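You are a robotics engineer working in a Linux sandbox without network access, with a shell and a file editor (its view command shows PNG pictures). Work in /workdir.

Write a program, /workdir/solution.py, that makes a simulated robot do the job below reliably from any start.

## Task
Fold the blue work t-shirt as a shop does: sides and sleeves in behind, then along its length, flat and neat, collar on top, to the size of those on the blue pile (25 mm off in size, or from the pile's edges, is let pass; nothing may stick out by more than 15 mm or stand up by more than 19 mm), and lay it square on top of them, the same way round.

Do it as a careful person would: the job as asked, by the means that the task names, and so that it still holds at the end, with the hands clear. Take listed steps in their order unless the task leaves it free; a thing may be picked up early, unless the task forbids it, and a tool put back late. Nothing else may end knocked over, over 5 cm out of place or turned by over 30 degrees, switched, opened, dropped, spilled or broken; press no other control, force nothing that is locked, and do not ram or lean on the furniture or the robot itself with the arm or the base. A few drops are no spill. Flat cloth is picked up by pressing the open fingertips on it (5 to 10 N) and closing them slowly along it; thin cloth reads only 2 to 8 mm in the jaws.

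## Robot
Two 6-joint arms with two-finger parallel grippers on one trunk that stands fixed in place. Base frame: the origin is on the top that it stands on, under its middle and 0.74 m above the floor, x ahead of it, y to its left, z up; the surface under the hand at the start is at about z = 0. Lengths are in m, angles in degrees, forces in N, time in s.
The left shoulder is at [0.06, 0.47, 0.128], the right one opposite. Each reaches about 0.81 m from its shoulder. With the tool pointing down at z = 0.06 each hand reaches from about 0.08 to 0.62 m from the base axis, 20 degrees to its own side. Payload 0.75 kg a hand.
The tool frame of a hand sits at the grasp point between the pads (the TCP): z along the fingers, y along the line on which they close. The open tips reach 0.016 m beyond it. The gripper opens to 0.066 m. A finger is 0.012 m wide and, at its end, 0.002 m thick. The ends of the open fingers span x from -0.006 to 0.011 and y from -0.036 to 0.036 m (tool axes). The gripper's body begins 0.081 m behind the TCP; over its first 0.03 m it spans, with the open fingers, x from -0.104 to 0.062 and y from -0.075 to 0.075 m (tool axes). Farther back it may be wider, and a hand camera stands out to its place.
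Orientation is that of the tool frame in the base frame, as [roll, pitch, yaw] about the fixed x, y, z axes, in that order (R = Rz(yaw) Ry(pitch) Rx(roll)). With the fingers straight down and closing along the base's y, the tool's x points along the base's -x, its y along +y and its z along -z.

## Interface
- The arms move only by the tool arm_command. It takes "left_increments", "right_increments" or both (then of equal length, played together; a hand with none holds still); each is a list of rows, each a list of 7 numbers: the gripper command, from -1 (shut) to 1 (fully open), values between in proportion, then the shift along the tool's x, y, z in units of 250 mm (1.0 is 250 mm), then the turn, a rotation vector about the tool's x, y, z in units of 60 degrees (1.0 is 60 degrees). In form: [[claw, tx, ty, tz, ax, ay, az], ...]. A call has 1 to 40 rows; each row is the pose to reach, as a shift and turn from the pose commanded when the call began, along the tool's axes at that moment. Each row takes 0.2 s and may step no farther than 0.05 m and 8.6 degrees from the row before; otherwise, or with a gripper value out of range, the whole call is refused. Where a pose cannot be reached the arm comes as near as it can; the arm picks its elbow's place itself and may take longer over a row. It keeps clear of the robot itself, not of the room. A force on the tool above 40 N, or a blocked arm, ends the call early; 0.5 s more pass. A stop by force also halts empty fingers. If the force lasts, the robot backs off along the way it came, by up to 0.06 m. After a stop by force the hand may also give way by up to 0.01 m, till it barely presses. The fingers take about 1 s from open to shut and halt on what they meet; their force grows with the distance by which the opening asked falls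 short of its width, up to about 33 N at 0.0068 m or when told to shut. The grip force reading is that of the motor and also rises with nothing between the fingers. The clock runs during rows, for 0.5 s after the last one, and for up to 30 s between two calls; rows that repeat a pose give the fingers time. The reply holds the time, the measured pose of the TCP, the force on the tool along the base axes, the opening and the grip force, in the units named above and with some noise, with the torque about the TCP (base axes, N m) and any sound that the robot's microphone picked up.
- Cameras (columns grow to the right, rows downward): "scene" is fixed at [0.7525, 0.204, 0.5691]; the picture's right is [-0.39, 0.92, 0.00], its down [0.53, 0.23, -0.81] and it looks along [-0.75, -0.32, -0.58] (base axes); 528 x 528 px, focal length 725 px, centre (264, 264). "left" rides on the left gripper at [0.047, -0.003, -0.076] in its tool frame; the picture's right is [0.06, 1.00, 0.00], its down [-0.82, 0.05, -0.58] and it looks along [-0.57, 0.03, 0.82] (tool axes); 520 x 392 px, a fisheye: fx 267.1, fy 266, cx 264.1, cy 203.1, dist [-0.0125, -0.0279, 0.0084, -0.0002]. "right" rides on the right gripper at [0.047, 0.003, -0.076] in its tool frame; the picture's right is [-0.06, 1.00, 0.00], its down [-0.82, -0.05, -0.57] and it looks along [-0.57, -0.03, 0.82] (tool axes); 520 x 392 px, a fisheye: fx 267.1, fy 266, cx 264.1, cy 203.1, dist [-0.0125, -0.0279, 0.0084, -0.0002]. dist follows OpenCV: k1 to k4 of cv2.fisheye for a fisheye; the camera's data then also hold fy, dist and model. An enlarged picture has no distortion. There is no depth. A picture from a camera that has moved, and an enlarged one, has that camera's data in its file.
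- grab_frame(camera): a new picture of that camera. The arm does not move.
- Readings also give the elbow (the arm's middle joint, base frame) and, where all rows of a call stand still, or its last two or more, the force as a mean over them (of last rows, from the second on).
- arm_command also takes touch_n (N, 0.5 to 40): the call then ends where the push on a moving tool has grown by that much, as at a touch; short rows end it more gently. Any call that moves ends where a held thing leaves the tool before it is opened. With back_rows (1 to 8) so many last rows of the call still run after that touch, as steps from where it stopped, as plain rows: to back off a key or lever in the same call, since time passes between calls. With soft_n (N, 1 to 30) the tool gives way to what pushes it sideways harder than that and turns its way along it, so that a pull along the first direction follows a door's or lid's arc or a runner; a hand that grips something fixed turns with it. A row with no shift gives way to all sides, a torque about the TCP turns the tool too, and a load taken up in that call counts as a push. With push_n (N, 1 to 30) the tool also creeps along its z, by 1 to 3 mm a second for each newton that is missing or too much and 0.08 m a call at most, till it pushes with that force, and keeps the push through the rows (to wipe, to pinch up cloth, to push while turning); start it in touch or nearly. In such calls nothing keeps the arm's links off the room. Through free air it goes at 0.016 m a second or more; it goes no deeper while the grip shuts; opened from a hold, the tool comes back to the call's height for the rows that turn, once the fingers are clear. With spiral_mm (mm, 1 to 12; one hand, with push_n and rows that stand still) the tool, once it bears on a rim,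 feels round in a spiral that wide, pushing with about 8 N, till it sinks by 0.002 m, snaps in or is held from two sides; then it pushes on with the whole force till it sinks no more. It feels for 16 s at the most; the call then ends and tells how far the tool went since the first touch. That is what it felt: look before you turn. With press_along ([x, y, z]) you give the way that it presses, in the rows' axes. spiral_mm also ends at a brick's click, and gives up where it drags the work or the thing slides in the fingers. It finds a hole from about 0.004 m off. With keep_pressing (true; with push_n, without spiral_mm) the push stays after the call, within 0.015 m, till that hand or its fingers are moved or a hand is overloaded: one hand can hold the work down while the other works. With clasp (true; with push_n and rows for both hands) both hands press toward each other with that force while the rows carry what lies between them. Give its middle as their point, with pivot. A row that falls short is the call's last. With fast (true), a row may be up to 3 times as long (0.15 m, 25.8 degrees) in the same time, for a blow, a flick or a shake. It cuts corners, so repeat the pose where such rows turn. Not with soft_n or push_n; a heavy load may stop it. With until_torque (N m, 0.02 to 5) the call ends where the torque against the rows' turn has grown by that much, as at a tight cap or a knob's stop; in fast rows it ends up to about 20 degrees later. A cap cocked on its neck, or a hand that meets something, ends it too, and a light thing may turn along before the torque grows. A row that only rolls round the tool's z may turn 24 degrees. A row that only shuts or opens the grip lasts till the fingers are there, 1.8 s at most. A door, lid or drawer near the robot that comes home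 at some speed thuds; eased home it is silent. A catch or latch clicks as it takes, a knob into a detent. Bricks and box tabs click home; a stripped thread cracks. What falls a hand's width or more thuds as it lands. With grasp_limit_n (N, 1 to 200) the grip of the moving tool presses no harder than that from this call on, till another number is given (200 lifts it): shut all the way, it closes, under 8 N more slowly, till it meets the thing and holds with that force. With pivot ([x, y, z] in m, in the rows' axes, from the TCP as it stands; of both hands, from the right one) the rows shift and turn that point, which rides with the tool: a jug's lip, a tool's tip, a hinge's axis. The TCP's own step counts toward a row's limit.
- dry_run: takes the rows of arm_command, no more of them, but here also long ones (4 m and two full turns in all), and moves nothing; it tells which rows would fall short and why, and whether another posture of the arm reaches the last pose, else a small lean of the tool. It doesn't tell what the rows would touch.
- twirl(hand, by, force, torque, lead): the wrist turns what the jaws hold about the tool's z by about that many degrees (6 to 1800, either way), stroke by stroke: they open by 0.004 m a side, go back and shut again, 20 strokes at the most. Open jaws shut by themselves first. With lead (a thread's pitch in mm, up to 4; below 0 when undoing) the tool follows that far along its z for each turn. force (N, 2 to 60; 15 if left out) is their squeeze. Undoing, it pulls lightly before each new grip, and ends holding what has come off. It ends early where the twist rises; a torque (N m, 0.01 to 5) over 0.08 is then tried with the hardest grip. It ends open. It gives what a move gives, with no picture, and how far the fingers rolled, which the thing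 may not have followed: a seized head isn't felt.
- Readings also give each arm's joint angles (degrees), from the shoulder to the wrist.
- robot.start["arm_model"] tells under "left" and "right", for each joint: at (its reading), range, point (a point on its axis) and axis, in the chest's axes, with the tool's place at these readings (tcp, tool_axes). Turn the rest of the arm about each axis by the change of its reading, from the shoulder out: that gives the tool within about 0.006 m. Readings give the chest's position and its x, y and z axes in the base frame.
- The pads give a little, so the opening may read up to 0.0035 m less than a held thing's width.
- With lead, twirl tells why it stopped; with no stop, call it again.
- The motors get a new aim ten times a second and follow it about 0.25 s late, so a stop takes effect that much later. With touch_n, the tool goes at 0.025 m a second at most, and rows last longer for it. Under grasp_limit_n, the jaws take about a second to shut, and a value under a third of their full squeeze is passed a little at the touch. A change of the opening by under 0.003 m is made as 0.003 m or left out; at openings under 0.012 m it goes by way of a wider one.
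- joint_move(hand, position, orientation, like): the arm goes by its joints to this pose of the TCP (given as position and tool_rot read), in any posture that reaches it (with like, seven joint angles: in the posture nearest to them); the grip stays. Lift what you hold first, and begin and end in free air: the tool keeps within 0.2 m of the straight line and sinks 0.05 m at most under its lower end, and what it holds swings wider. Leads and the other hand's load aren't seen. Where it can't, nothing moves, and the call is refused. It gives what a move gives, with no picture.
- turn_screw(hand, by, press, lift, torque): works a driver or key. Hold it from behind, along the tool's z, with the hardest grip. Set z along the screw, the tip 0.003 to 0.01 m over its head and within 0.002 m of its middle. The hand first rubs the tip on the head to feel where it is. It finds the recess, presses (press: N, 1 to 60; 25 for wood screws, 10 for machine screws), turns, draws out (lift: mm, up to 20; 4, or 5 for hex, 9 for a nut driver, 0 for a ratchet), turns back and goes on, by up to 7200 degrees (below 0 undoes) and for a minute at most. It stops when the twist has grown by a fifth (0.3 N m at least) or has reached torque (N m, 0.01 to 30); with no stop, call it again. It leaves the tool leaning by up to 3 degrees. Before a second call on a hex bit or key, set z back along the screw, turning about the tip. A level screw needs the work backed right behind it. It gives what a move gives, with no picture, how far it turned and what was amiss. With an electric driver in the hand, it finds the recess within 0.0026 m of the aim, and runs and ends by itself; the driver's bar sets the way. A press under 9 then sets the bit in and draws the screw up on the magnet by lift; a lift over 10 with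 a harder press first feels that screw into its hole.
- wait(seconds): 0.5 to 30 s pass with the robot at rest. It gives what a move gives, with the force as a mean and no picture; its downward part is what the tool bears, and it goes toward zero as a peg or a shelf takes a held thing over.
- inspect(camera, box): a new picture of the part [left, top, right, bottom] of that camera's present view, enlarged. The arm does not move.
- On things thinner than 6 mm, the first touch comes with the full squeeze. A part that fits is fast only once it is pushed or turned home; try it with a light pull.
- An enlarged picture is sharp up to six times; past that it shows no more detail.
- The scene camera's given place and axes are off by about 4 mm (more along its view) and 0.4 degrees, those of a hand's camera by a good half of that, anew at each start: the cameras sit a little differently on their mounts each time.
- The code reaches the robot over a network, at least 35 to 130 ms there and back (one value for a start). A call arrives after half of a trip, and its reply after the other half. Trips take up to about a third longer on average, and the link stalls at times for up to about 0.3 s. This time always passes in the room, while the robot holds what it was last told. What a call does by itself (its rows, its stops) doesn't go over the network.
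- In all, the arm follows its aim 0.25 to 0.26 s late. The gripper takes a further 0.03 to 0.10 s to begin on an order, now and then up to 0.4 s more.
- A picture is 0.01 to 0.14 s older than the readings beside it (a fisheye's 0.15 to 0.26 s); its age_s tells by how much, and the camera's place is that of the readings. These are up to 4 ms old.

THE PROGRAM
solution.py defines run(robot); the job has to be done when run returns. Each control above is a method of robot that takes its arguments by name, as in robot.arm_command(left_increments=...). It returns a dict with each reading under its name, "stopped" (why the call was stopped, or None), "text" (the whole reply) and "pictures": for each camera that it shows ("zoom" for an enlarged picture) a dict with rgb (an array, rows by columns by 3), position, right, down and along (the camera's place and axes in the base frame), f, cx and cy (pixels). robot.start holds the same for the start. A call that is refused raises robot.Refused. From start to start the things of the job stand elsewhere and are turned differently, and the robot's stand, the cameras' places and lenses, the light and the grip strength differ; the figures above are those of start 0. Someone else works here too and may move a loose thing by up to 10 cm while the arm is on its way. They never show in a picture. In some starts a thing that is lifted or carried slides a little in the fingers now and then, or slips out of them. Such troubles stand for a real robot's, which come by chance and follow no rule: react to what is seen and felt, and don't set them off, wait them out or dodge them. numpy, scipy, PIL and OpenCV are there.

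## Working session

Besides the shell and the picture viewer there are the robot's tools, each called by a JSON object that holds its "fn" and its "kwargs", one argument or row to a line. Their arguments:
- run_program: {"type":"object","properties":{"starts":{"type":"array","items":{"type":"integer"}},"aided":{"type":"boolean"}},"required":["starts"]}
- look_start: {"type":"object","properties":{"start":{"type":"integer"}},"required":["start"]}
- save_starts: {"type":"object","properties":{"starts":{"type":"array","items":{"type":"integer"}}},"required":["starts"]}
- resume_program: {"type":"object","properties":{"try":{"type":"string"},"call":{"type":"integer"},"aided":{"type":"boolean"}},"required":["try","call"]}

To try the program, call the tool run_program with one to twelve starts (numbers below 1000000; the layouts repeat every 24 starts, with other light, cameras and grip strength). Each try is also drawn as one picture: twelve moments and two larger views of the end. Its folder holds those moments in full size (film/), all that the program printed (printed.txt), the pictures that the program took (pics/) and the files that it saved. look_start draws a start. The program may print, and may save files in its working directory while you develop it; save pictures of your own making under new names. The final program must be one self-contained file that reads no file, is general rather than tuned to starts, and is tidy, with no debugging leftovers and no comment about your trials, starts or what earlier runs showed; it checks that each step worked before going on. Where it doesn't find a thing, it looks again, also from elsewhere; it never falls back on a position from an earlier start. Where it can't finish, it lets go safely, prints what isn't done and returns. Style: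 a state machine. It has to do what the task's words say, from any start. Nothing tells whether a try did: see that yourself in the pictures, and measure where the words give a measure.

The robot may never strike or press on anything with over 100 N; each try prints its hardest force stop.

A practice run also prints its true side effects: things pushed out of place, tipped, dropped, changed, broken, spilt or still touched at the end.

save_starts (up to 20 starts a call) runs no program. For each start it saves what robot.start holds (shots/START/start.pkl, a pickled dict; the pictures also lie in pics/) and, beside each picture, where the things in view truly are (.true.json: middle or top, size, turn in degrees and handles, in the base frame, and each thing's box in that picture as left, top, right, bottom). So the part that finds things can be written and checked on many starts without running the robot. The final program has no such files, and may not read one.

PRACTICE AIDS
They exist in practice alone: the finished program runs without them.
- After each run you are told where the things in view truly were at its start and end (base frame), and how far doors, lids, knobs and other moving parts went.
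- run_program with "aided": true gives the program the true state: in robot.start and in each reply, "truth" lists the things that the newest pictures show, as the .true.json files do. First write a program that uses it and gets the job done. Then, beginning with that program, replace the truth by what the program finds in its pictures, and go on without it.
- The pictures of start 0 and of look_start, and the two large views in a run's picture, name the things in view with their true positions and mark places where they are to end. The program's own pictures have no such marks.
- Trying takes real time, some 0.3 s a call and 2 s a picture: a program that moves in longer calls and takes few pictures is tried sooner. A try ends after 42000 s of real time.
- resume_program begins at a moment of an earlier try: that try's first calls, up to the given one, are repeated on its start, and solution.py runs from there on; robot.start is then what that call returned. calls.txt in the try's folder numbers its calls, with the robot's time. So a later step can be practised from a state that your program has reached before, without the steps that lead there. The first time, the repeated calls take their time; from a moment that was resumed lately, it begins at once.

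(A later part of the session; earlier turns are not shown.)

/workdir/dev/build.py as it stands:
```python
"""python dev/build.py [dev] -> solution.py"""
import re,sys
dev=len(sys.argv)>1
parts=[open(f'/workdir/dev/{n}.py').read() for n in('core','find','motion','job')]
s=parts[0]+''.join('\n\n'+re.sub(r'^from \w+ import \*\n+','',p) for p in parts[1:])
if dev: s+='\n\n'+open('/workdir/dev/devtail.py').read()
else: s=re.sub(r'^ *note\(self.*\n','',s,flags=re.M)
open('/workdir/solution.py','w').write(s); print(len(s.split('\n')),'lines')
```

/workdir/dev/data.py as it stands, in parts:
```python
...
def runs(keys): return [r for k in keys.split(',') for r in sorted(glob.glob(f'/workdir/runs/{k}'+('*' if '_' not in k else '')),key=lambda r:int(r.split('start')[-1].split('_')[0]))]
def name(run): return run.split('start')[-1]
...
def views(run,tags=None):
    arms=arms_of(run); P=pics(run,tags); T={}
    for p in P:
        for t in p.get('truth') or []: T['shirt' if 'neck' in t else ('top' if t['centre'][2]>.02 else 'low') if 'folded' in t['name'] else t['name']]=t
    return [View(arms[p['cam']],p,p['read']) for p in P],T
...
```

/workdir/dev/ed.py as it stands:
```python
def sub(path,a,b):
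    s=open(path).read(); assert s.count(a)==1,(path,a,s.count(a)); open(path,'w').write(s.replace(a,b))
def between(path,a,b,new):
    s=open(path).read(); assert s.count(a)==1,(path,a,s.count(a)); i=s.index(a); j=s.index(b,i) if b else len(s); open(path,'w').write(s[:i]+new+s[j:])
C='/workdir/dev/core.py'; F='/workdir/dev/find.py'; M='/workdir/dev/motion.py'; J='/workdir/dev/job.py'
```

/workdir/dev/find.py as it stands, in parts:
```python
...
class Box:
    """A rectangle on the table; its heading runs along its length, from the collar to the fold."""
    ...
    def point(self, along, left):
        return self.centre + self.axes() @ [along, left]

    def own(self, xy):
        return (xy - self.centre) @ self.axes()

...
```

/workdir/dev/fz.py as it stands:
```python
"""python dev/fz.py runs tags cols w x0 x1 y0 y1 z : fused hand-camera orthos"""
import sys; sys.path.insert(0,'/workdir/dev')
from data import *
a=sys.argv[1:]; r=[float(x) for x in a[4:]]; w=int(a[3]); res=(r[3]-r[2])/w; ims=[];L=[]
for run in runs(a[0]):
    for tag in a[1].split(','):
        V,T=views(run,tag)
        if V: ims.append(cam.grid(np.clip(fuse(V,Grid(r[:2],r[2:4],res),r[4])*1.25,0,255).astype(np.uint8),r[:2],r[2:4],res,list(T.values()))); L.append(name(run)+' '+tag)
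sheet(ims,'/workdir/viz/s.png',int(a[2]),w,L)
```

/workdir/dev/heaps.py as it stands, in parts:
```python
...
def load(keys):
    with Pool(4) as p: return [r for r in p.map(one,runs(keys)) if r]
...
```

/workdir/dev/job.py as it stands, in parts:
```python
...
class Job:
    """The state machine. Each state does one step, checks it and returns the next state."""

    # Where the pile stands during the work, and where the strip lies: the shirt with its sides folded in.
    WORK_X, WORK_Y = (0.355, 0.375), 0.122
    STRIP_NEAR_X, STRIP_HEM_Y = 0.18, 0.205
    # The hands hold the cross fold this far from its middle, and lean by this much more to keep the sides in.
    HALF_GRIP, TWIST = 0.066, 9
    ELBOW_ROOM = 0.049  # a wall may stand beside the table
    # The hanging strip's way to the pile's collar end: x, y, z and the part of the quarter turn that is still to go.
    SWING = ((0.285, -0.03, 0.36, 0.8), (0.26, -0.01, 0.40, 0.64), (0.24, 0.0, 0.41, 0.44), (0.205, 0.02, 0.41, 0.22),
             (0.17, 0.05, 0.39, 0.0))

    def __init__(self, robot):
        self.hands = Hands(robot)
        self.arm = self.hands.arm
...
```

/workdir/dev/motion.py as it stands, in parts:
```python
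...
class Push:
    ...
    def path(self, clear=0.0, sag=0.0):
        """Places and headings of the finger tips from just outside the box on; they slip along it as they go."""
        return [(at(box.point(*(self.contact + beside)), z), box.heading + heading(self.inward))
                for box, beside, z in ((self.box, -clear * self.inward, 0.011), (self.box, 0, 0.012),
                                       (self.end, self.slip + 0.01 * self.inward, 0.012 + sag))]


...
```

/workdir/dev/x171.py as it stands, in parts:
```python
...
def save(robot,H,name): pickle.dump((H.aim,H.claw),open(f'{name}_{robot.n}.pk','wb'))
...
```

```bash
cd /workdir && sed -i 's/HALF_GRIP, TWIST = 0.066, 9/HALF_GRIP, TWIST = 0.065, 9/' dev/job.py && python dev/build.py dev && N=4 python dev/fake2.py 0 1 4 5 7 8 12 21 22 23 2>&1 | grep -v "The shirt goes" ; python dev/build.py && mkdir -p dev/old040 && cp dev/{core,find,motion,job}.py dev/old040/
```

```text
1475 lines
Done.
== 0 time 189.8 calls 82 looks 46 pushes 3
Done.
== 1 time 212.6 calls 94 looks 51 pushes 4
Done.
== 4 time 207.4 calls 88 looks 49 pushes 4
Done.
== 5 time 206.8 calls 88 looks 48 pushes 4
Done.
== 7 time 183.0 calls 79 looks 43 pushes 3
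Done.
== 8 time 182.6 calls 81 looks 46 pushes 3
Done.
== 12 time 204.2 calls 89 looks 49 pushes 4
Done.
== 21 time 206.2 calls 87 looks 49 pushes 4
Done.
== 22 time 205.2 calls 86 looks 46 pushes 4
Done.
== 23 time 197.8 calls 86 looks 48 pushes 3
1405 lines
```

{"fn": "run_program", "kwargs": {
  "starts": [712,713,714,715,716,717,719,720,722,724,725,727]
}}

```text
start 712: the program ran to its end; ended at 244 s after 132 calls; force stops 0; side effects: none; picture: runs/040_start712/film.png
truly, at the start (base frame, m): blue work t-shirt middle [0.35, -0.02, 0.021], its own corners (two of the hem, then the upper outer ends) [[0.584, 0.145, 0.012], [0.505, 0.001, 0.002], [0.269, -0.191, 0.008], [0.373, 0.051, 0.035]], the middle of its top edge [0.298, -0.214, 0.002], 23% lying open
truly, at the end (base frame, m): blue work t-shirt middle [0.379, 0.514, 0.051], its own corners (two of the hem, then the upper outer ends) [[0.238, 0.431, 0.049], [0.237, 0.547, 0.046], [0.292, 0.483, 0.044], [0.302, 0.526, 0.052]], the middle of its top edge [0.2, 0.521, 0.041], 29% lying open; folded blue work t-shirt middle [0.369, 0.506, 0.029], turned 93.0 degrees; folded blue work t-shirt middle [0.354, 0.495, 0.009], turned 94.0 degrees
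The shirt goes 7 mm beyond the pile; its print lies -9 mm along and 14 mm aside from the one beneath.
Done.

start 713: the program ran to its end; ended at 227 s after 125 calls; force stops 0; side effects: none; picture: runs/040_start713/film.png
truly, at the start (base frame, m): blue work t-shirt middle [0.348, -0.252, 0.021], its own corners (two of the hem, then the upper outer ends) [[0.606, -0.127, 0.012], [0.505, -0.256, 0.002], [0.241, -0.407, 0.008], [0.383, -0.186, 0.035]], the middle of its top edge [0.266, -0.435, 0.002], 23% lying open; folded blue work t-shirt middle [0.363, 0.292, 0.029], turned 85.0 degrees; folded blue work t-shirt middle [0.346, 0.295, 0.009], turned 83.0 degrees
truly, at the end (base frame, m): blue work t-shirt middle [0.385, 0.295, 0.05], its own corners (two of the hem, then the upper outer ends) [[0.237, 0.215, 0.046], [0.235, 0.336, 0.047], [0.294, 0.289, 0.046], [0.303, 0.268, 0.057]], the middle of its top edge [0.212, 0.282, 0.041], 29% lying open; folded blue work t-shirt middle [0.376, 0.289, 0.029], turned 94.0 degrees; folded blue work t-shirt middle [0.358, 0.289, 0.009], turned 93.0 degrees
The shirt goes 11 mm beyond the pile; its print lies -8 mm along and 1 mm aside from the one beneath.
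Done.

start 714: the program ran to its end; ended at 241 s after 132 calls; force stops 0; side effects: none; picture: runs/040_start714/film.png
truly, at the start (base frame, m): blue work t-shirt middle [0.297, -0.106, 0.021], its own corners (two of the hem, then the upper outer ends) [[0.39, 0.165, 0.012], [0.411, 0.002, 0.002], [0.331, -0.292, 0.008], [0.275, -0.035, 0.035]], the middle of its top edge [0.368, -0.294, 0.002], 23% lying open; folded blue work t-shirt middle [0.386, 0.4, 0.029], turned 87.0 degrees; folded blue work t-shirt middle [0.37, 0.401, 0.009], turned 84.0 degrees
truly, at the end (base frame, m): blue work t-shirt middle [0.394, 0.412, 0.05], its own corners (two of the hem, then the upper outer ends) [[0.247, 0.339, 0.047], [0.256, 0.47, 0.046], [0.293, 0.425, 0.046], [0.309, 0.358, 0.047]], the middle of its top edge [0.217, 0.428, 0.041], 29% lying open; folded blue work t-shirt middle [0.385, 0.409, 0.029], turned 88.0 degrees; folded blue work t-shirt middle [0.368, 0.411, 0.009], turned 88.0 degrees
The shirt goes 22 mm beyond the pile; its print lies -14 mm along and 4 mm aside from the one beneath.
Done.

start 715: the program ran to its end; ended at 244 s after 132 calls; force stops 0; side effects: none; picture: runs/040_start715/film.png
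truly, at the start (base frame, m): blue work t-shirt middle [0.373, -0.006, 0.021], its own corners (two of the hem, then the upper outer ends) [[0.606, 0.161, 0.012], [0.529, 0.016, 0.002], [0.294, -0.178, 0.008], [0.396, 0.064, 0.035]], the middle of its top edge [0.324, -0.201, 0.002], 23% lying open; folded blue work t-shirt middle [0.362, 0.41, 0.029], turned 79.0 degrees; folded blue work t-shirt middle [0.346, 0.408, 0.009], turned 77.0 degrees
truly, at the end (base frame, m): blue work t-shirt middle [0.39, 0.424, 0.051], its own corners (two of the hem, then the upper outer ends) [[0.257, 0.371, 0.047], [0.27, 0.527, 0.047], [0.294, 0.498, 0.056], [0.267, 0.411, 0.045]], the middle of its top edge [0.217, 0.441, 0.041], 30% lying open; folded blue work t-shirt middle [0.377, 0.416, 0.029], turned 88.0 degrees; folded blue work t-shirt middle [0.356, 0.418, 0.009], turned 88.0 degrees
The shirt goes 18 mm beyond the pile; its print lies -17 mm along and -13 mm aside from the one beneath.
Done.

start 716: the program ran to its end; ended at 254 s after 134 calls; force stops 0; side effects: none; picture: runs/040_start716/film.png
truly, at the start (base frame, m): blue work t-shirt middle [0.25, -0.03, 0.021], its own corners (two of the hem, then the upper outer ends) [[0.435, 0.189, 0.012], [0.396, 0.03, 0.002], [0.215, -0.215, 0.008], [0.255, 0.044, 0.035]], the middle of its top edge [0.25, -0.231, 0.002], 23% lying open; folded blue work t-shirt middle [0.36, 0.464, 0.029], turned 89.0 degrees; folded blue work t-shirt middle [0.343, 0.463, 0.009], turned 86.0 degrees
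truly, at the end (base frame, m): blue work t-shirt middle [0.383, 0.466, 0.051], its own corners (two of the hem, then the upper outer ends) [[0.243, 0.37, 0.047], [0.236, 0.491, 0.046], [0.285, 0.458, 0.046], [0.296, 0.46, 0.059]], the middle of its top edge [0.203, 0.453, 0.041], 28% lying open; folded blue work t-shirt middle [0.369, 0.468, 0.029], turned 93.0 degrees; folded blue work t-shirt middle [0.353, 0.457, 0.009], turned 93.0 degrees
The shirt goes 7 mm beyond the pile; its print lies -10 mm along and 3 mm aside from the one beneath.
Done.

start 717: the program ran to its end; ended at 254 s after 136 calls; force stops 0; side effects: none; picture: runs/040_start717/film.png
truly, at the start (base frame, m): blue work t-shirt middle [0.374, 0.018, 0.021], its own corners (two of the hem, then the upper outer ends) [[0.578, 0.22, 0.012], [0.524, 0.065, 0.002], [0.323, -0.164, 0.008], [0.386, 0.091, 0.035]], the middle of its top edge [0.356, -0.182, 0.002], 23% lying open
truly, at the end (base frame, m): blue work t-shirt middle [0.394, 0.549, 0.051], its own corners (two of the hem, then the upper outer ends) [[0.264, 0.503, 0.042], [0.259, 0.602, 0.044], [0.285, 0.559, 0.046], [0.301, 0.556, 0.064]], the middle of its top edge [0.214, 0.551, 0.041], 28% lying open; folded blue work t-shirt middle [0.387, 0.557, 0.029], turned 86.0 degrees; folded blue work t-shirt middle [0.369, 0.561, 0.009], turned 87.0 degrees
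The shirt goes 6 mm beyond the pile; its print lies -16 mm along and -10 mm aside from the one beneath.
Done.

start 719: the program ran to its end; ended at 257 s after 153 calls; force stops 0; side effects: none; picture: runs/040_start719/film.png
truly, at the start (base frame, m): blue work t-shirt middle [0.361, -0.145, 0.021], its own corners (two of the hem, then the upper outer ends) [[0.605, 0.006, 0.012], [0.517, -0.133, 0.002], [0.27, -0.31, 0.008], [0.389, -0.076, 0.035]], the middle of its top edge [0.298, -0.335, 0.002], 23% lying open; folded blue work t-shirt middle [0.329, 0.21, 0.029], turned 81.0 degrees; folded blue work t-shirt middle [0.313, 0.21, 0.009], turned 79.0 degrees
truly, at the end (base frame, m): blue work t-shirt middle [0.362, 0.209, 0.05], its own corners (two of the hem, then the upper outer ends) [[0.228, 0.103, 0.048], [0.191, 0.228, 0.041], [0.26, 0.232, 0.047], [0.307, 0.161, 0.051]], the middle of its top edge [0.194, 0.164, 0.041], 27% lying open; folded blue work t-shirt middle [0.345, 0.21, 0.029], turned 100.0 degrees; folded blue work t-shirt middle [0.332, 0.194, 0.009], turned 95.0 degrees
The shirt goes 6 mm beyond the pile; its print lies 1 mm along and 4 mm aside from the one beneath.
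Done.

start 720: the program ran to its end; ended at 236 s after 135 calls; force stops 0; side effects: none; picture: runs/040_start720/film.png
truly, at the start (base frame, m): blue work t-shirt middle [0.36, -0.041, 0.021], its own corners (two of the hem, then the upper outer ends) [[0.582, 0.14, 0.012], [0.514, -0.009, 0.002], [0.292, -0.217, 0.008], [0.379, 0.031, 0.035]], the middle of its top edge [0.323, -0.238, 0.002], 23% lying open; folded blue work t-shirt middle [0.388, 0.42, 0.029], turned 89.0 degrees; folded blue work t-shirt middle [0.372, 0.419, 0.009], turned 86.0 degrees
truly, at the end (base frame, m): blue work t-shirt middle [0.398, 0.435, 0.05], its own corners (two of the hem, then the upper outer ends) [[0.256, 0.365, 0.046], [0.254, 0.501, 0.046], [0.292, 0.486, 0.052], [0.304, 0.439, 0.05]], the middle of its top edge [0.219, 0.439, 0.041], 29% lying open; folded blue work t-shirt middle [0.383, 0.427, 0.029], turned 88.0 degrees; folded blue work t-shirt middle [0.365, 0.426, 0.009], turned 88.0 degrees
The shirt goes 11 mm beyond the pile; its print lies -8 mm along and 11 mm aside from the one beneath.
Done.

start 722: the program ran to its end; ended at 230 s after 130 calls; force stops 0; side effects: none; picture: runs/040_start722/film.png
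truly, at the start (base frame, m): blue work t-shirt middle [0.35, -0.206, 0.021], its own corners (two of the hem, then the upper outer ends) [[0.51, 0.032, 0.012], [0.488, -0.131, 0.002], [0.335, -0.394, 0.008], [0.347, -0.131, 0.035]], the middle of its top edge [0.371, -0.405, 0.002], 23% lying open; folded blue work t-shirt middle [0.347, 0.246, 0.029], turned 102.0 degrees; folded blue work t-shirt middle [0.334, 0.234, 0.009], turned 100.0 degrees
truly, at the end (base frame, m): blue work t-shirt middle [0.36, 0.241, 0.051], its own corners (two of the hem, then the upper outer ends) [[0.222, 0.147, 0.048], [0.217, 0.265, 0.048], [0.264, 0.251, 0.057], [0.27, 0.218, 0.055]], the middle of its top edge [0.184, 0.229, 0.041], 28% lying open; folded blue work t-shirt middle [0.347, 0.243, 0.029], turned 95.0 degrees; folded blue work t-shirt middle [0.336, 0.238, 0.009], turned 94.0 degrees
The shirt goes 16 mm beyond the pile; its print lies -5 mm along and -4 mm aside from the one beneath.
Done.

start 724: the program ran to its end; ended at 247 s after 132 calls; force stops 0; side effects: none; picture: runs/040_start724/film.png
truly, at the start (base frame, m): blue work t-shirt middle [0.377, 0.007, 0.021], its own corners (two of the hem, then the upper outer ends) [[0.539, 0.243, 0.012], [0.516, 0.081, 0.002], [0.361, -0.181, 0.008], [0.374, 0.081, 0.035]], the middle of its top edge [0.396, -0.193, 0.002], 23% lying open
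truly, at the end (base frame, m): blue work t-shirt middle [0.405, 0.567, 0.051], its own corners (two of the hem, then the upper outer ends) [[0.255, 0.51, 0.046], [0.266, 0.607, 0.044], [0.317, 0.596, 0.05], [0.321, 0.505, 0.048]], the middle of its top edge [0.229, 0.6, 0.041], 28% lying open; folded blue work t-shirt middle [0.392, 0.566, 0.029], turned 85.0 degrees; folded blue work t-shirt middle [0.379, 0.567, 0.009], turned 85.0 degrees
The shirt goes 5 mm beyond the pile; its print lies -9 mm along and 9 mm aside from the one beneath.
Done.

start 725: the program ran to its end; ended at 249 s after 134 calls; force stops 0; side effects: none; picture: runs/040_start725/film.png
truly, at the start (base frame, m): blue work t-shirt middle [0.324, -0.014, 0.021], its own corners (two of the hem, then the upper outer ends) [[0.427, 0.254, 0.012], [0.442, 0.091, 0.002], [0.353, -0.2, 0.008], [0.305, 0.058, 0.035]], the middle of its top edge [0.39, -0.203, 0.002], 23% lying open
truly, at the end (base frame, m): blue work t-shirt middle [0.38, 0.585, 0.051], its own corners (two of the hem, then the upper outer ends) [[0.245, 0.514, 0.047], [0.25, 0.59, 0.047], [0.281, 0.563, 0.048], [0.294, 0.627, 0.062]], the middle of its top edge [0.201, 0.596, 0.041], 27% lying open; folded blue work t-shirt middle [0.37, 0.583, 0.029], turned 90.0 degrees; folded blue work t-shirt middle [0.358, 0.577, 0.009], turned 90.0 degrees
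The shirt goes 3 mm beyond the pile; its print lies -11 mm along and 12 mm aside from the one beneath.
Done.

start 727: the program ran to its end; ended at 284 s after 158 calls; force stops 0; side effects: none; picture: runs/040_start727/film.png
truly, at the start (base frame, m): blue work t-shirt middle [0.324, -0.201, 0.021], its own corners (two of the hem, then the upper outer ends) [[0.496, 0.028, 0.012], [0.466, -0.133, 0.002], [0.3, -0.389, 0.008], [0.325, -0.127, 0.035]], the middle of its top edge [0.335, -0.402, 0.002], 23% lying open; folded blue work t-shirt middle [0.292, 0.234, 0.029], turned 81.0 degrees; folded blue work t-shirt middle [0.276, 0.234, 0.009], turned 79.0 degrees
truly, at the end (base frame, m): blue work t-shirt middle [0.325, 0.223, 0.052], its own corners (two of the hem, then the upper outer ends) [[0.172, 0.145, 0.046], [0.192, 0.205, 0.057], [0.236, 0.19, 0.045], [0.243, 0.227, 0.065]], the middle of its top edge [0.163, 0.203, 0.041], 27% lying open; folded blue work t-shirt middle [0.314, 0.216, 0.029], turned 98.0 degrees; folded blue work t-shirt middle [0.306, 0.212, 0.009], turned 96.0 degrees
The shirt goes 4 mm beyond the pile; its print lies 1 mm along and 11 mm aside from the one beneath.
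Done.
```

```bash
cd /workdir && python dev/un.py 040 && python dev/fz.py 040 check 4 480 .1 .6 -.11 .36 .05
```

```text
712 1244 [ 0.8  0.2 -0.2 -2.1  0.1 -5.2] [(1, 46, 2), (2, 55, 3), (3, 66, 4), (4, 85, 5), (5, 106, 5), (6, 135, 4), (7, 147, 2), (8, 155, 2)]
713 827 [ 0.6  0.4 -0.  -1.1  0.7 -0.7] [(1, 42, 5), (2, 60, 1), (3, 67, 4), (4, 87, 5), (5, 108, 5), (6, 136, 3), (7, 147, 2)]
714 1435 [-2.5  0.1 -0.4  6.9  1.9  0.9] [(1, 42, 3), (2, 57, 2), (3, 66, 4), (4, 86, 5), (5, 106, 5), (6, 135, 3), (7, 145, 2), (8, 153, 2)]
715 1082 [-0.3 -0.   0.1 -0.5  1.5  3.2] [(1, 47, 1), (2, 54, 4), (3, 74, 5), (4, 88, 5), (5, 110, 5), (6, 138, 3), (7, 149, 2), (8, 157, 2)]
716 854 [ 0.2  0.3 -0.1 -0.7 -1.2  0.4] [(1, 46, 2), (2, 55, 3), (3, 67, 4), (4, 87, 6), (5, 109, 6), (6, 138, 4), (7, 150, 2), (8, 158, 2)]
717 712 [-0.5 -0.4 -0.1  2.5 -1.5 -4.1] [(1, 45, 2), (2, 54, 2), (3, 63, 4), (4, 83, 6), (5, 105, 6), (6, 140, 3), (7, 151, 2), (8, 159, 2)]
719 410 [ 0.  -0.1  0.2  0.7 -0.6 -0.7] [(1, 41, 2), (2, 51, 8), (3, 76, 2), (4, 85, 5), (5, 106, 5), (6, 119, 5), (7, 140, 5), (8, 168, 4), (9, 179, 1)]
720 797 [-1.1  0.2 -0.   3.1  1.3  1.7] [(1, 45, 2), (2, 54, 4), (3, 75, 5), (4, 89, 5), (5, 110, 5), (6, 139, 3), (7, 150, 2), (8, 158, 2)]
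722 592 [-1.8 -0.1  0.6  3.7 -0.3  0.1] [(1, 42, 4), (2, 59, 2), (3, 68, 5), (4, 90, 6), (5, 112, 6), (6, 142, 4), (7, 154, 1)]
724 1281 [-0.4 -0.  -0.1 -0.1  1.8  1.6] [(1, 46, 2), (2, 55, 2), (3, 64, 5), (4, 86, 5), (5, 107, 5), (6, 137, 3), (7, 148, 2), (8, 156, 2)]
725 1115 [-0.5 -0.  -0.1  0.4 -1.2  1.6] [(1, 46, 2), (2, 55, 2), (3, 64, 5), (4, 86, 6), (5, 108, 6), (6, 138, 3), (7, 149, 2), (8, 157, 2)]
727 435 [ 0.4  0.4  0.6 -2.7 -0.   1.3] [(1, 41, 1), (2, 52, 2), (3, 61, 5), (4, 83, 4), (5, 94, 5), (6, 115, 6), (7, 147, 3), (8, 158, 2), (9, 167, 3), (10, 177, 2), (11, 185, 2)]
```

View /workdir/viz/s.png

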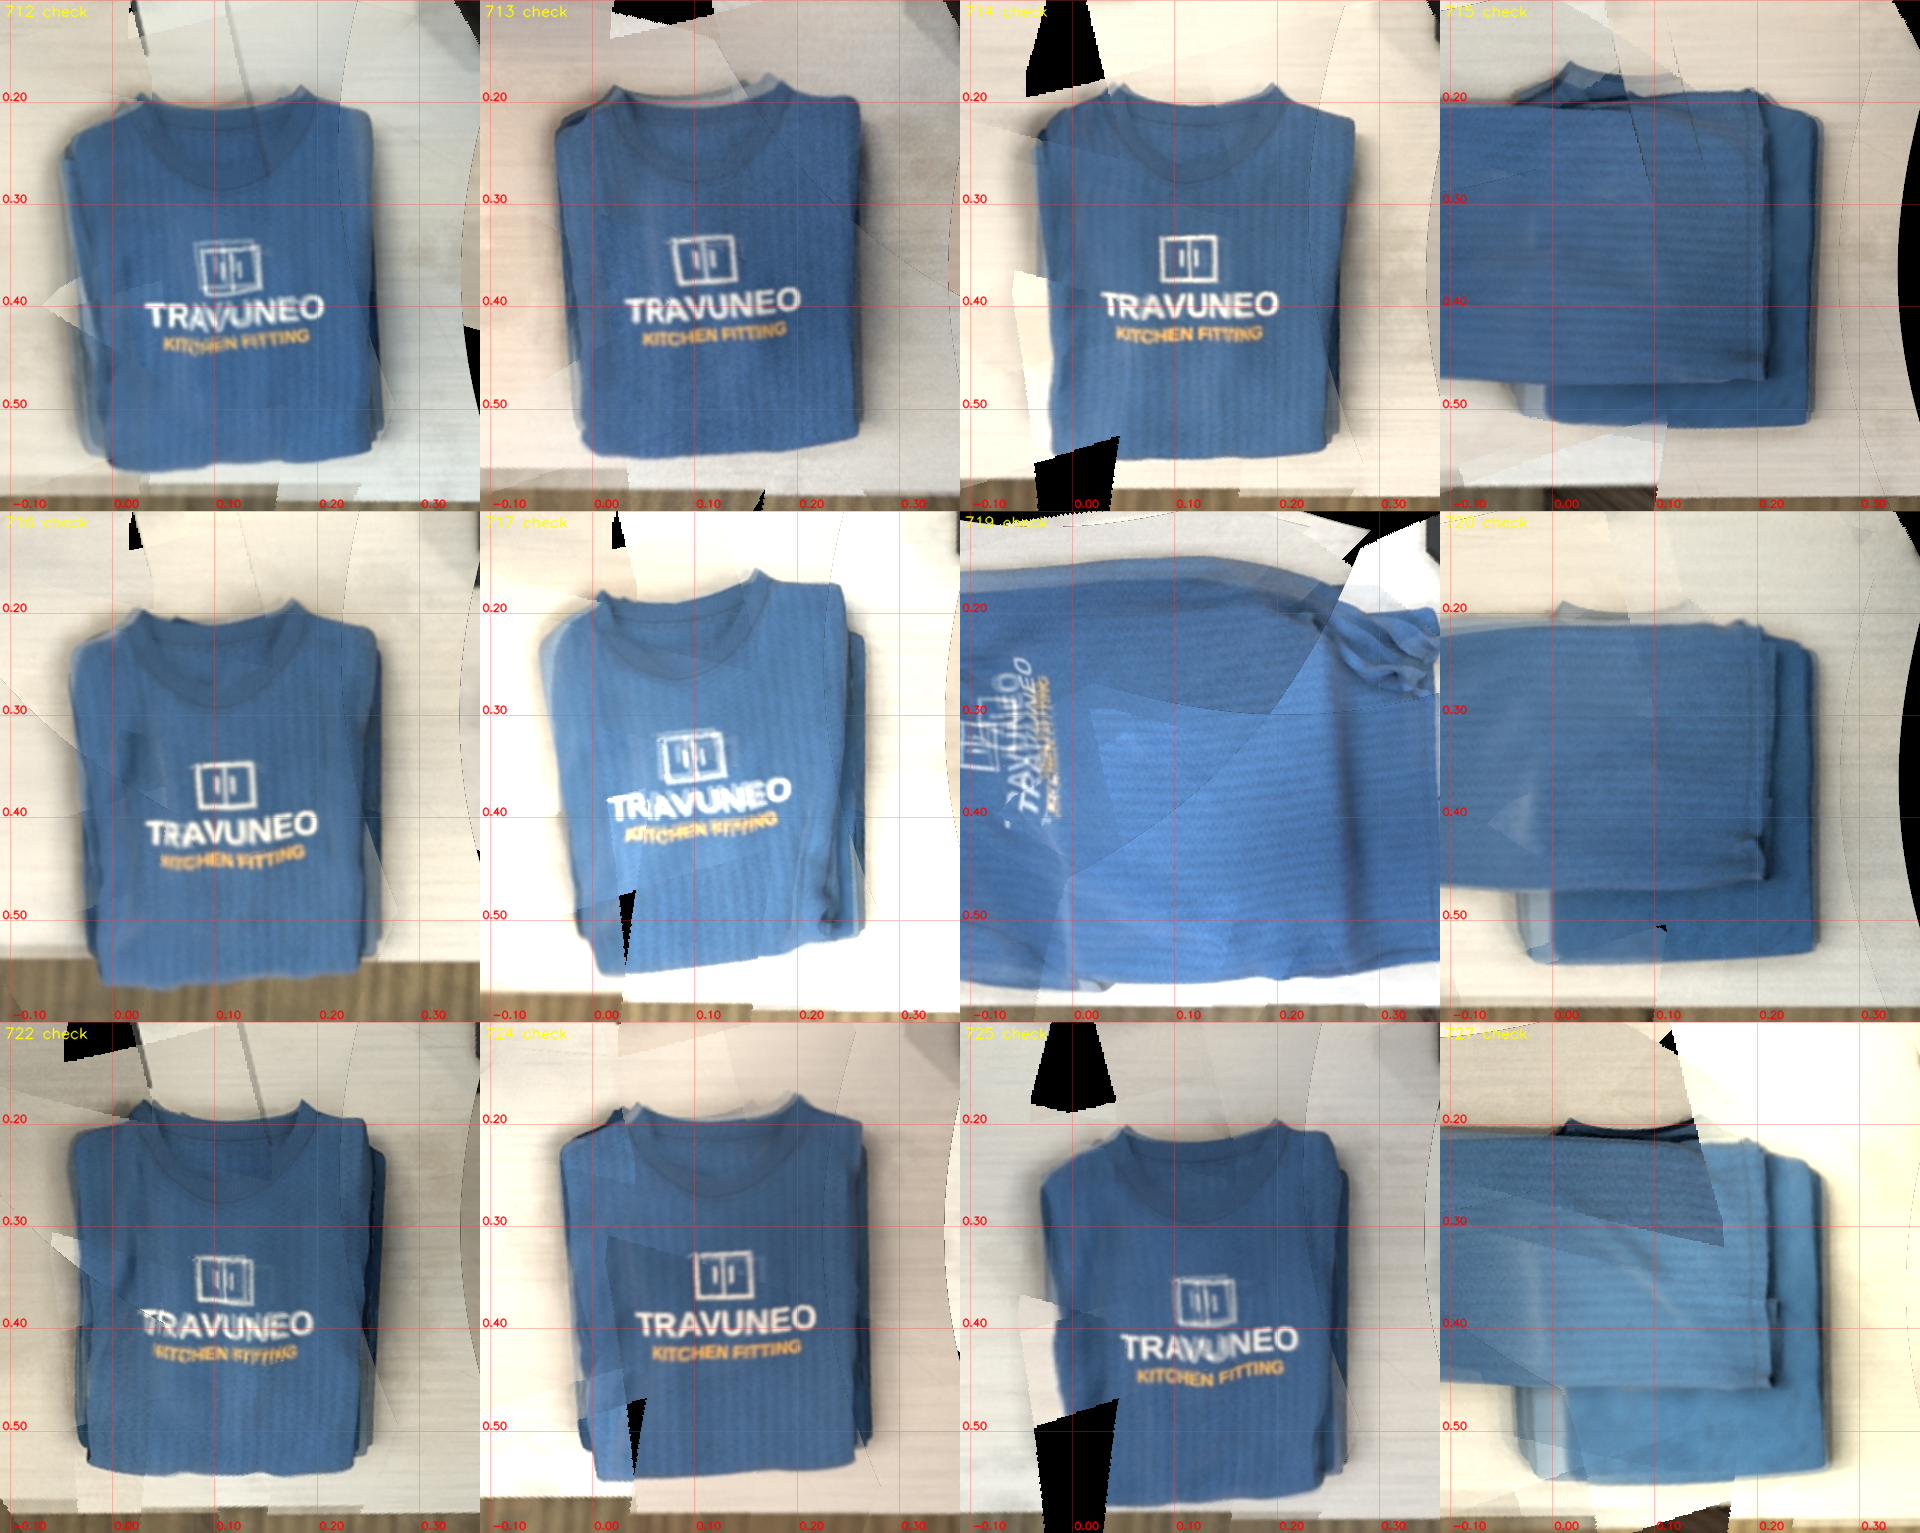

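```bash
cd /workdir && python - <<'E'
import sys; sys.path.insert(0,'dev')
from ed import *
between('dev/un.py',"        G={}\n",None,'''        G={}
        for f in sorted(glob.glob(r+'/p*.pkl'))[20:]:
            p=pickle.load(open(f,'rb')); G.setdefault(p['g'],[]).append((p['n'],f))
        g=sorted(G); gaps={b:G[b][0][0]-G[a][-1][0] for a,b in zip(g,g[1:])}; tags={}
        if gaps and max(gaps.values())>20:
            c=max(gaps,key=gaps.get); tags={c:'check',c-1:'turn',c-2:'up'}
            if gaps.get(c-2,99)<12: tags[c-3]='pleat'
            if g[-1]>c: tags[g[-1]]='end'
        for k in g:
            for n,f in G[k]:
                a=os.path.basename(f).split('_'); os.rename(f,f"{r}/{a[0]}_{tags.get(k,'g%d'%k)}_{a[2]}")
        print(name(r),tags)
''')
E
python dev/un.py 040 && python dev/fz.py 040_start715,040_start719,040_start720,040_start727 check 4 480 .1 .6 -.11 .36 .05 && cp viz/s.png viz/a.png && python dev/fz.py 040_start715,040_start719,040_start720,040_start727 pleat,up 4 480 .12 .66 -.42 .5 .005 && python -c "
import cv2,numpy as np
cv2.imwrite('viz/s.png',np.vstack([cv2.imread('viz/a.png'),cv2.imread('viz/s.png')]))"
```

```text
712 {6: 'check', 5: 'turn', 4: 'up', 8: 'end'}
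713 {6: 'check', 5: 'turn', 4: 'up', 7: 'end'}
714 {6: 'check', 5: 'turn', 4: 'up', 8: 'end'}
715 {6: 'check', 5: 'turn', 4: 'up', 3: 'pleat', 8: 'end'}
716 {6: 'check', 5: 'turn', 4: 'up', 8: 'end'}
717 {6: 'check', 5: 'turn', 4: 'up', 8: 'end'}
719 {8: 'check', 7: 'turn', 6: 'up', 5: 'pleat', 9: 'end'}
720 {6: 'check', 5: 'turn', 4: 'up', 3: 'pleat', 8: 'end'}
722 {6: 'check', 5: 'turn', 4: 'up', 7: 'end'}
724 {6: 'check', 5: 'turn', 4: 'up', 8: 'end'}
725 {6: 'check', 5: 'turn', 4: 'up', 8: 'end'}
727 {7: 'check', 6: 'turn', 5: 'up', 4: 'pleat', 11: 'end'}
```

View /workdir/viz/s.png

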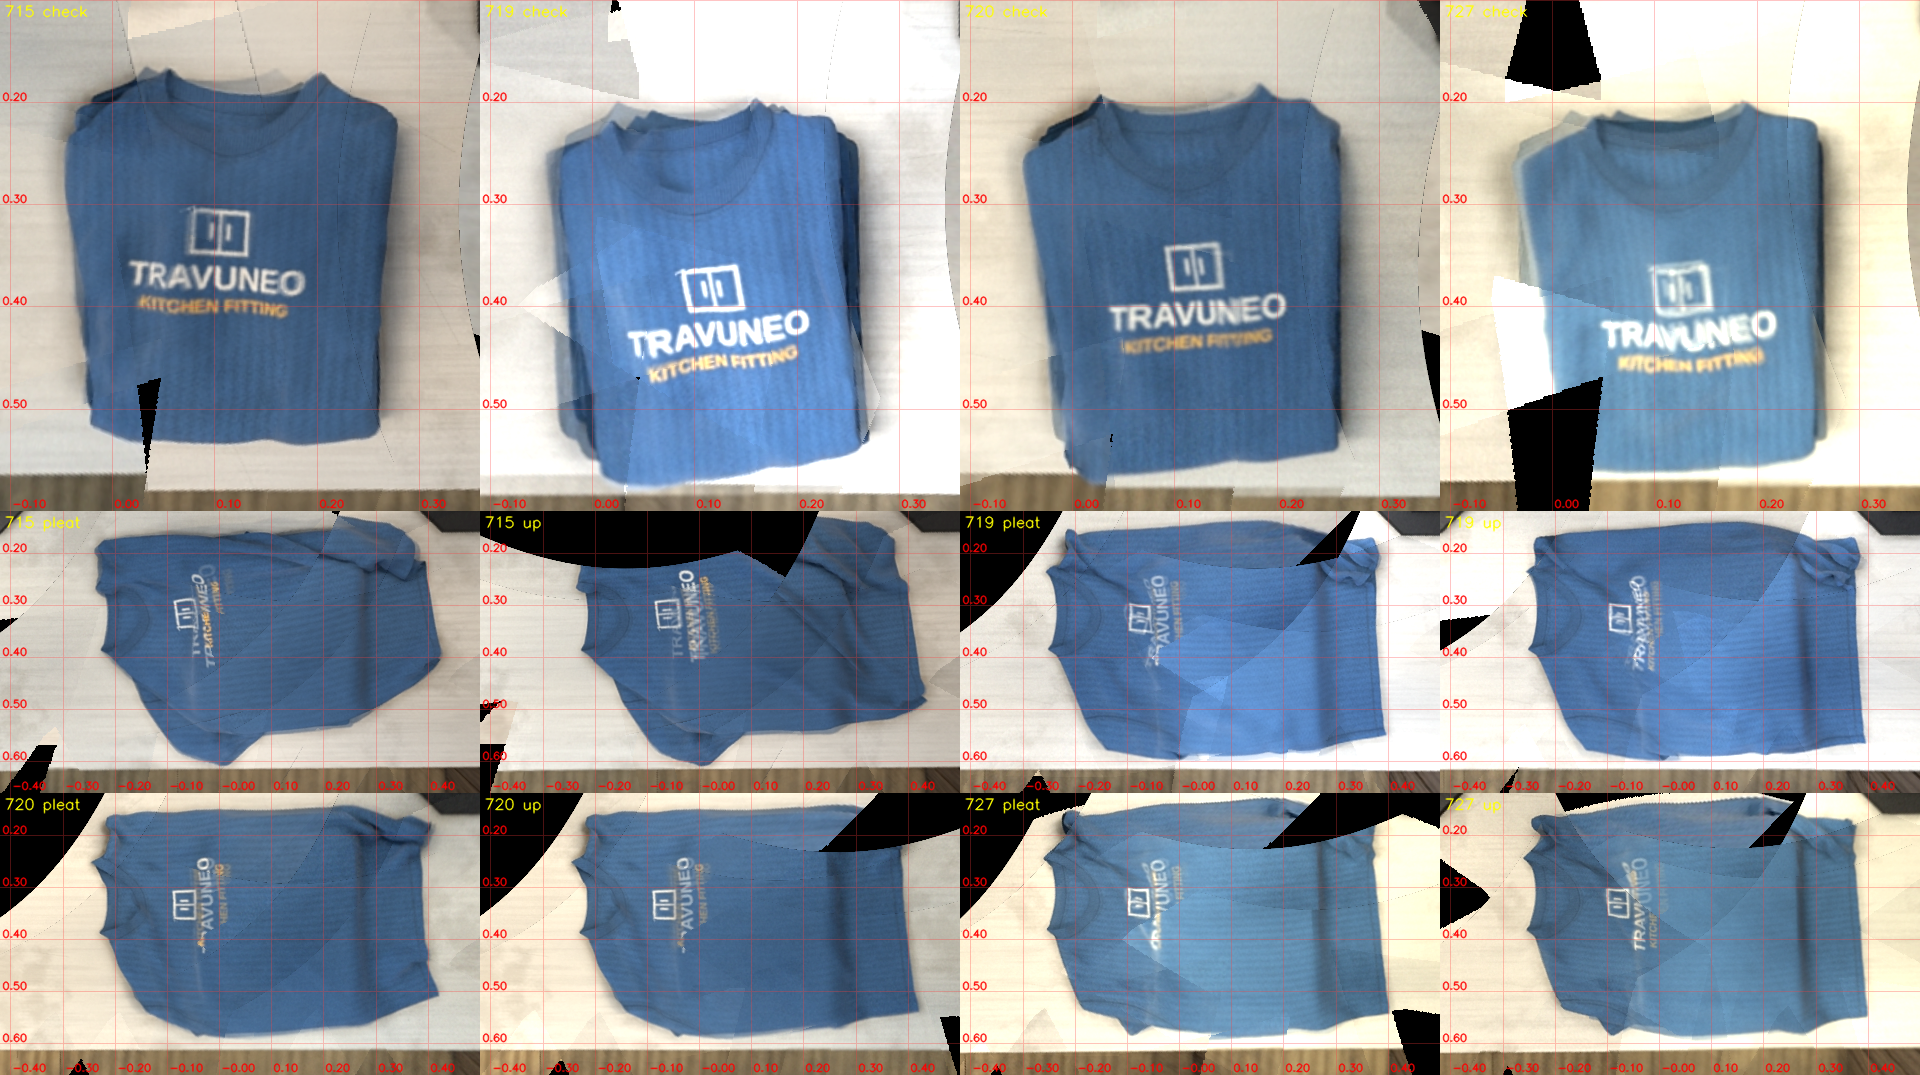

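```bash
cd /workdir && cat > dev/budget.py <<'E'
"""error budget of the lay (aided dev runs)"""
import sys,re; sys.path.insert(0,'/workdir/dev')
from data import *
R=[]
for run in runs(sys.argv[1]):
    L=open(run+'/log.txt').read(); m=re.search(r"## strip (\{.*?\}) (\{.*?\})",L)
    V,T=views(run,'patted,sweep'); V2,T2=views(run,'turn')
    if not m or not V or 'top' not in T or 'top' not in T2 or name(run) in('697','689','696'): continue
    S,P=Box(**eval(m[1])),Box(**eval(m[2])); box=lambda t:Box(t['centre'][:2],t['yaw']-90,.372,.286)
    B0,B=box(T2['top']),box(T['top']); low=box(T2['low']) if 'low' in T2 else B0
    N0=S.own(np.array(T2['shirt']['neck'][:2])); N=np.array(T['shirt']['neck'][:2]); Mi=np.array(T['shirt']['centre'][:2])
    r=[*B0.own(P.centre)*1e3,P.heading-B0.heading,B0.own(P.point(-.15,0))[1]*1e3,B0.own(low.centre)[1]*1e3,low.heading-B0.heading,B0.own(B.centre)[1]*1e3,B.heading-B0.heading,N0[1]*1e3,S.heading-90,P.own(N)[1]*1e3,P.own(Mi)[1]*1e3,B.own(N)[1]*1e3,P.heading]
    R.append(r); print(name(run),*['%6.1f'%x for x in r])
R=np.array(R); print('   ',*['%6s'%k for k in 'estx esty esth estcol lowy lowh movy movh Nstrip sh Nest Mest Ntrue ph'.split()]); print('avg',*['%6.1f'%x for x in R.mean(0)]); print('sd ',*['%6.1f'%x for x in R.std(0)])
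np.save('/tmp/budget.npy',R); print(np.corrcoef(R.T)[[2,3,10,12]].round(1))
E
python dev/budget.py 036,037,038
```

```text
664    3.5    6.8   -2.9   14.3    4.0   -1.0   -0.1    0.0  -10.8    1.6   -0.8   -4.3   13.9    1.1
665    1.3    4.9   -2.6   11.7    6.9   -2.0    0.0    0.0  -12.5    0.6   -2.8   -4.0    9.7    0.4
666   -0.0    1.0   -0.9    3.3    7.7    0.0    0.0    0.0   -8.2    1.4   -4.4   -5.7   -0.9   -1.9
667    3.3    7.9   -1.4   11.5    6.7   -2.0   -0.0    0.0    8.0    0.3    1.6   -0.4   13.0    0.6
668    7.1    5.9   -2.5   12.5    7.3   -1.0    0.0    0.0   -2.8    0.8   -8.7   -4.9    4.9   -1.5
669    5.2    3.7   -3.3   12.4    8.6   -2.0    0.0    0.0   -5.9    1.9   10.0    7.0   23.9   -0.3
670   -2.9    4.1   -1.0    6.7    8.3   -1.0   -0.0    0.0   -7.4    0.9  -12.1   -8.0   -5.0   -0.0
671    5.2    1.6   -1.2    4.6   -4.5   -2.0    0.0    0.0   -9.7    1.9  -13.2   -5.8   -8.9    3.8
673    1.0    4.0   -2.0    9.2    8.0   -1.0    0.0    0.0  -17.3    1.3   14.5    6.4   23.0   -2.0
674    5.7    8.2   -2.9   15.7   11.5   -1.0    0.0    0.0   -0.9    1.5   -0.4   -2.5   15.1   -4.9
675    6.0    0.1   -0.5    1.5   10.8   -1.0    0.0    0.0   -8.7    1.2  -28.4   -1.8  -26.8   -1.5
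676   -0.8    5.0   -0.3    5.8    7.4   -1.0   -0.0    0.0   -6.1    0.7    2.0    0.7    7.9    1.7
677    7.4    5.5   -0.9    7.9    8.0   -2.0    0.0    0.0   -3.0   -0.3   -8.8   -2.4   -0.5    3.1
678    7.1    1.8    0.7   -0.0    6.5   -1.0    0.0    0.0  -12.4   -0.2   -3.3    1.7   -3.6    2.7
679    3.0   -7.5    0.2   -8.0   -6.1   -3.0    0.0    0.0   -6.9    0.7  -35.3   -5.0  -43.3  -14.8
680    3.8   -3.3   -0.3   -2.5    7.0   -2.0    0.0    0.0  -12.0    0.4   -4.7    2.0   -7.1    3.7
681   -1.8    3.1    0.4    2.0    4.9   -1.0    0.0    0.0   -4.6    0.5   11.1   -4.8   13.0    3.4
682    8.9   -3.2   -0.5   -1.7    7.2   -1.0    0.0    0.0    3.1    0.4   26.4    5.0   24.9    0.5
683   -3.4   -2.6   -1.1    0.4   -0.0   -2.0    0.0    0.0  -17.2    0.6    8.5    2.0    9.4    6.9
684    2.0    0.9   -0.1    1.1    9.8   -1.0   -1.0    0.0   -7.8    0.1   -4.6    3.1   -2.5    2.9
685    2.4    6.9   -1.4   10.5    6.0   -2.0    0.0    0.0  -10.5    0.2    1.9   -3.1   12.9    1.6
686    8.9   -6.2    0.4   -7.3    0.3   -2.0    0.0    0.0  -10.0    0.4    6.4    3.0   -1.1    1.4
687    1.0    1.0   -1.1    3.9    8.3   -1.0    0.0    0.0  -11.2    0.3   11.7    6.0   15.9   -0.1
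688    2.3    3.8   -0.1    4.1    3.3   -1.0    0.0    0.0   -2.4    0.6    9.2    4.4   13.4    4.9
690   -0.1   -3.0   -0.2   -2.5    7.2   -1.0   -1.0    0.0   -5.8    0.4   -0.7    1.8   -2.2    0.8
691    1.5    3.8   -0.2    4.3    3.1   -3.0    0.0    0.0   -2.1   -0.4   12.1    1.2   16.4    6.8
692    7.0    1.9   -1.5    5.9    7.3   -1.0    0.0    0.0   -0.3    0.3    1.4    1.0    7.9   -0.5
693    2.6   -5.2   -0.6   -3.8    2.0   -1.0    0.0    0.0    1.2    0.8   17.2    4.1   13.6    4.4
694   -6.0    0.2   -0.9    2.6    7.6   -2.0    0.0    0.0  -11.1    1.0  -13.2   -1.5  -10.5    1.1
698    7.0    5.0   -0.6    6.6    8.0   -1.0    0.0    0.0   11.3    0.5    8.2   -0.9   15.0   -0.6
699    6.0   -0.1   -1.9    4.9    7.2   -2.0   -0.0    0.0   -4.8    0.1    4.2    1.1   10.0   -0.9
      estx   esty   esth estcol   lowy   lowh   movy   movh Nstrip     sh   Nest   Mest  Ntrue     ph
avg    3.0    1.8   -1.0    4.4    5.8   -1.5   -0.1    0.0   -6.1    0.7    0.2   -0.1    4.9    0.7
sd     3.7    4.1    1.0    6.0    3.9    0.7    0.2    0.0    6.4    0.6   12.4    4.0   14.3    3.8
[[-0.1 -0.5  1.  -0.8 -0.3 -0.  -0.2  nan  0.  -0.5 -0.1  0.1 -0.4  0.2]
 [ 0.   0.9 -0.8  1.   0.5  0.1  0.2  nan  0.1  0.3  0.1 -0.2  0.5  0. ]
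 [ 0.1  0.1 -0.1  0.1  0.2  0.2  0.1  nan  0.2 -0.2  1.   0.6  0.9  0.5]
 [ 0.1  0.5 -0.4  0.5  0.3  0.2  0.1  nan  0.3 -0.   0.9  0.5  1.   0.4]]
numpy/lib/_function_base_impl.py:3065: RuntimeWarning: invalid value encountered in divide
  c /= stddev[:, None]
numpy/lib/_function_base_impl.py:3066: RuntimeWarning: invalid value encountered in divide
  c /= stddev[None, :]
```

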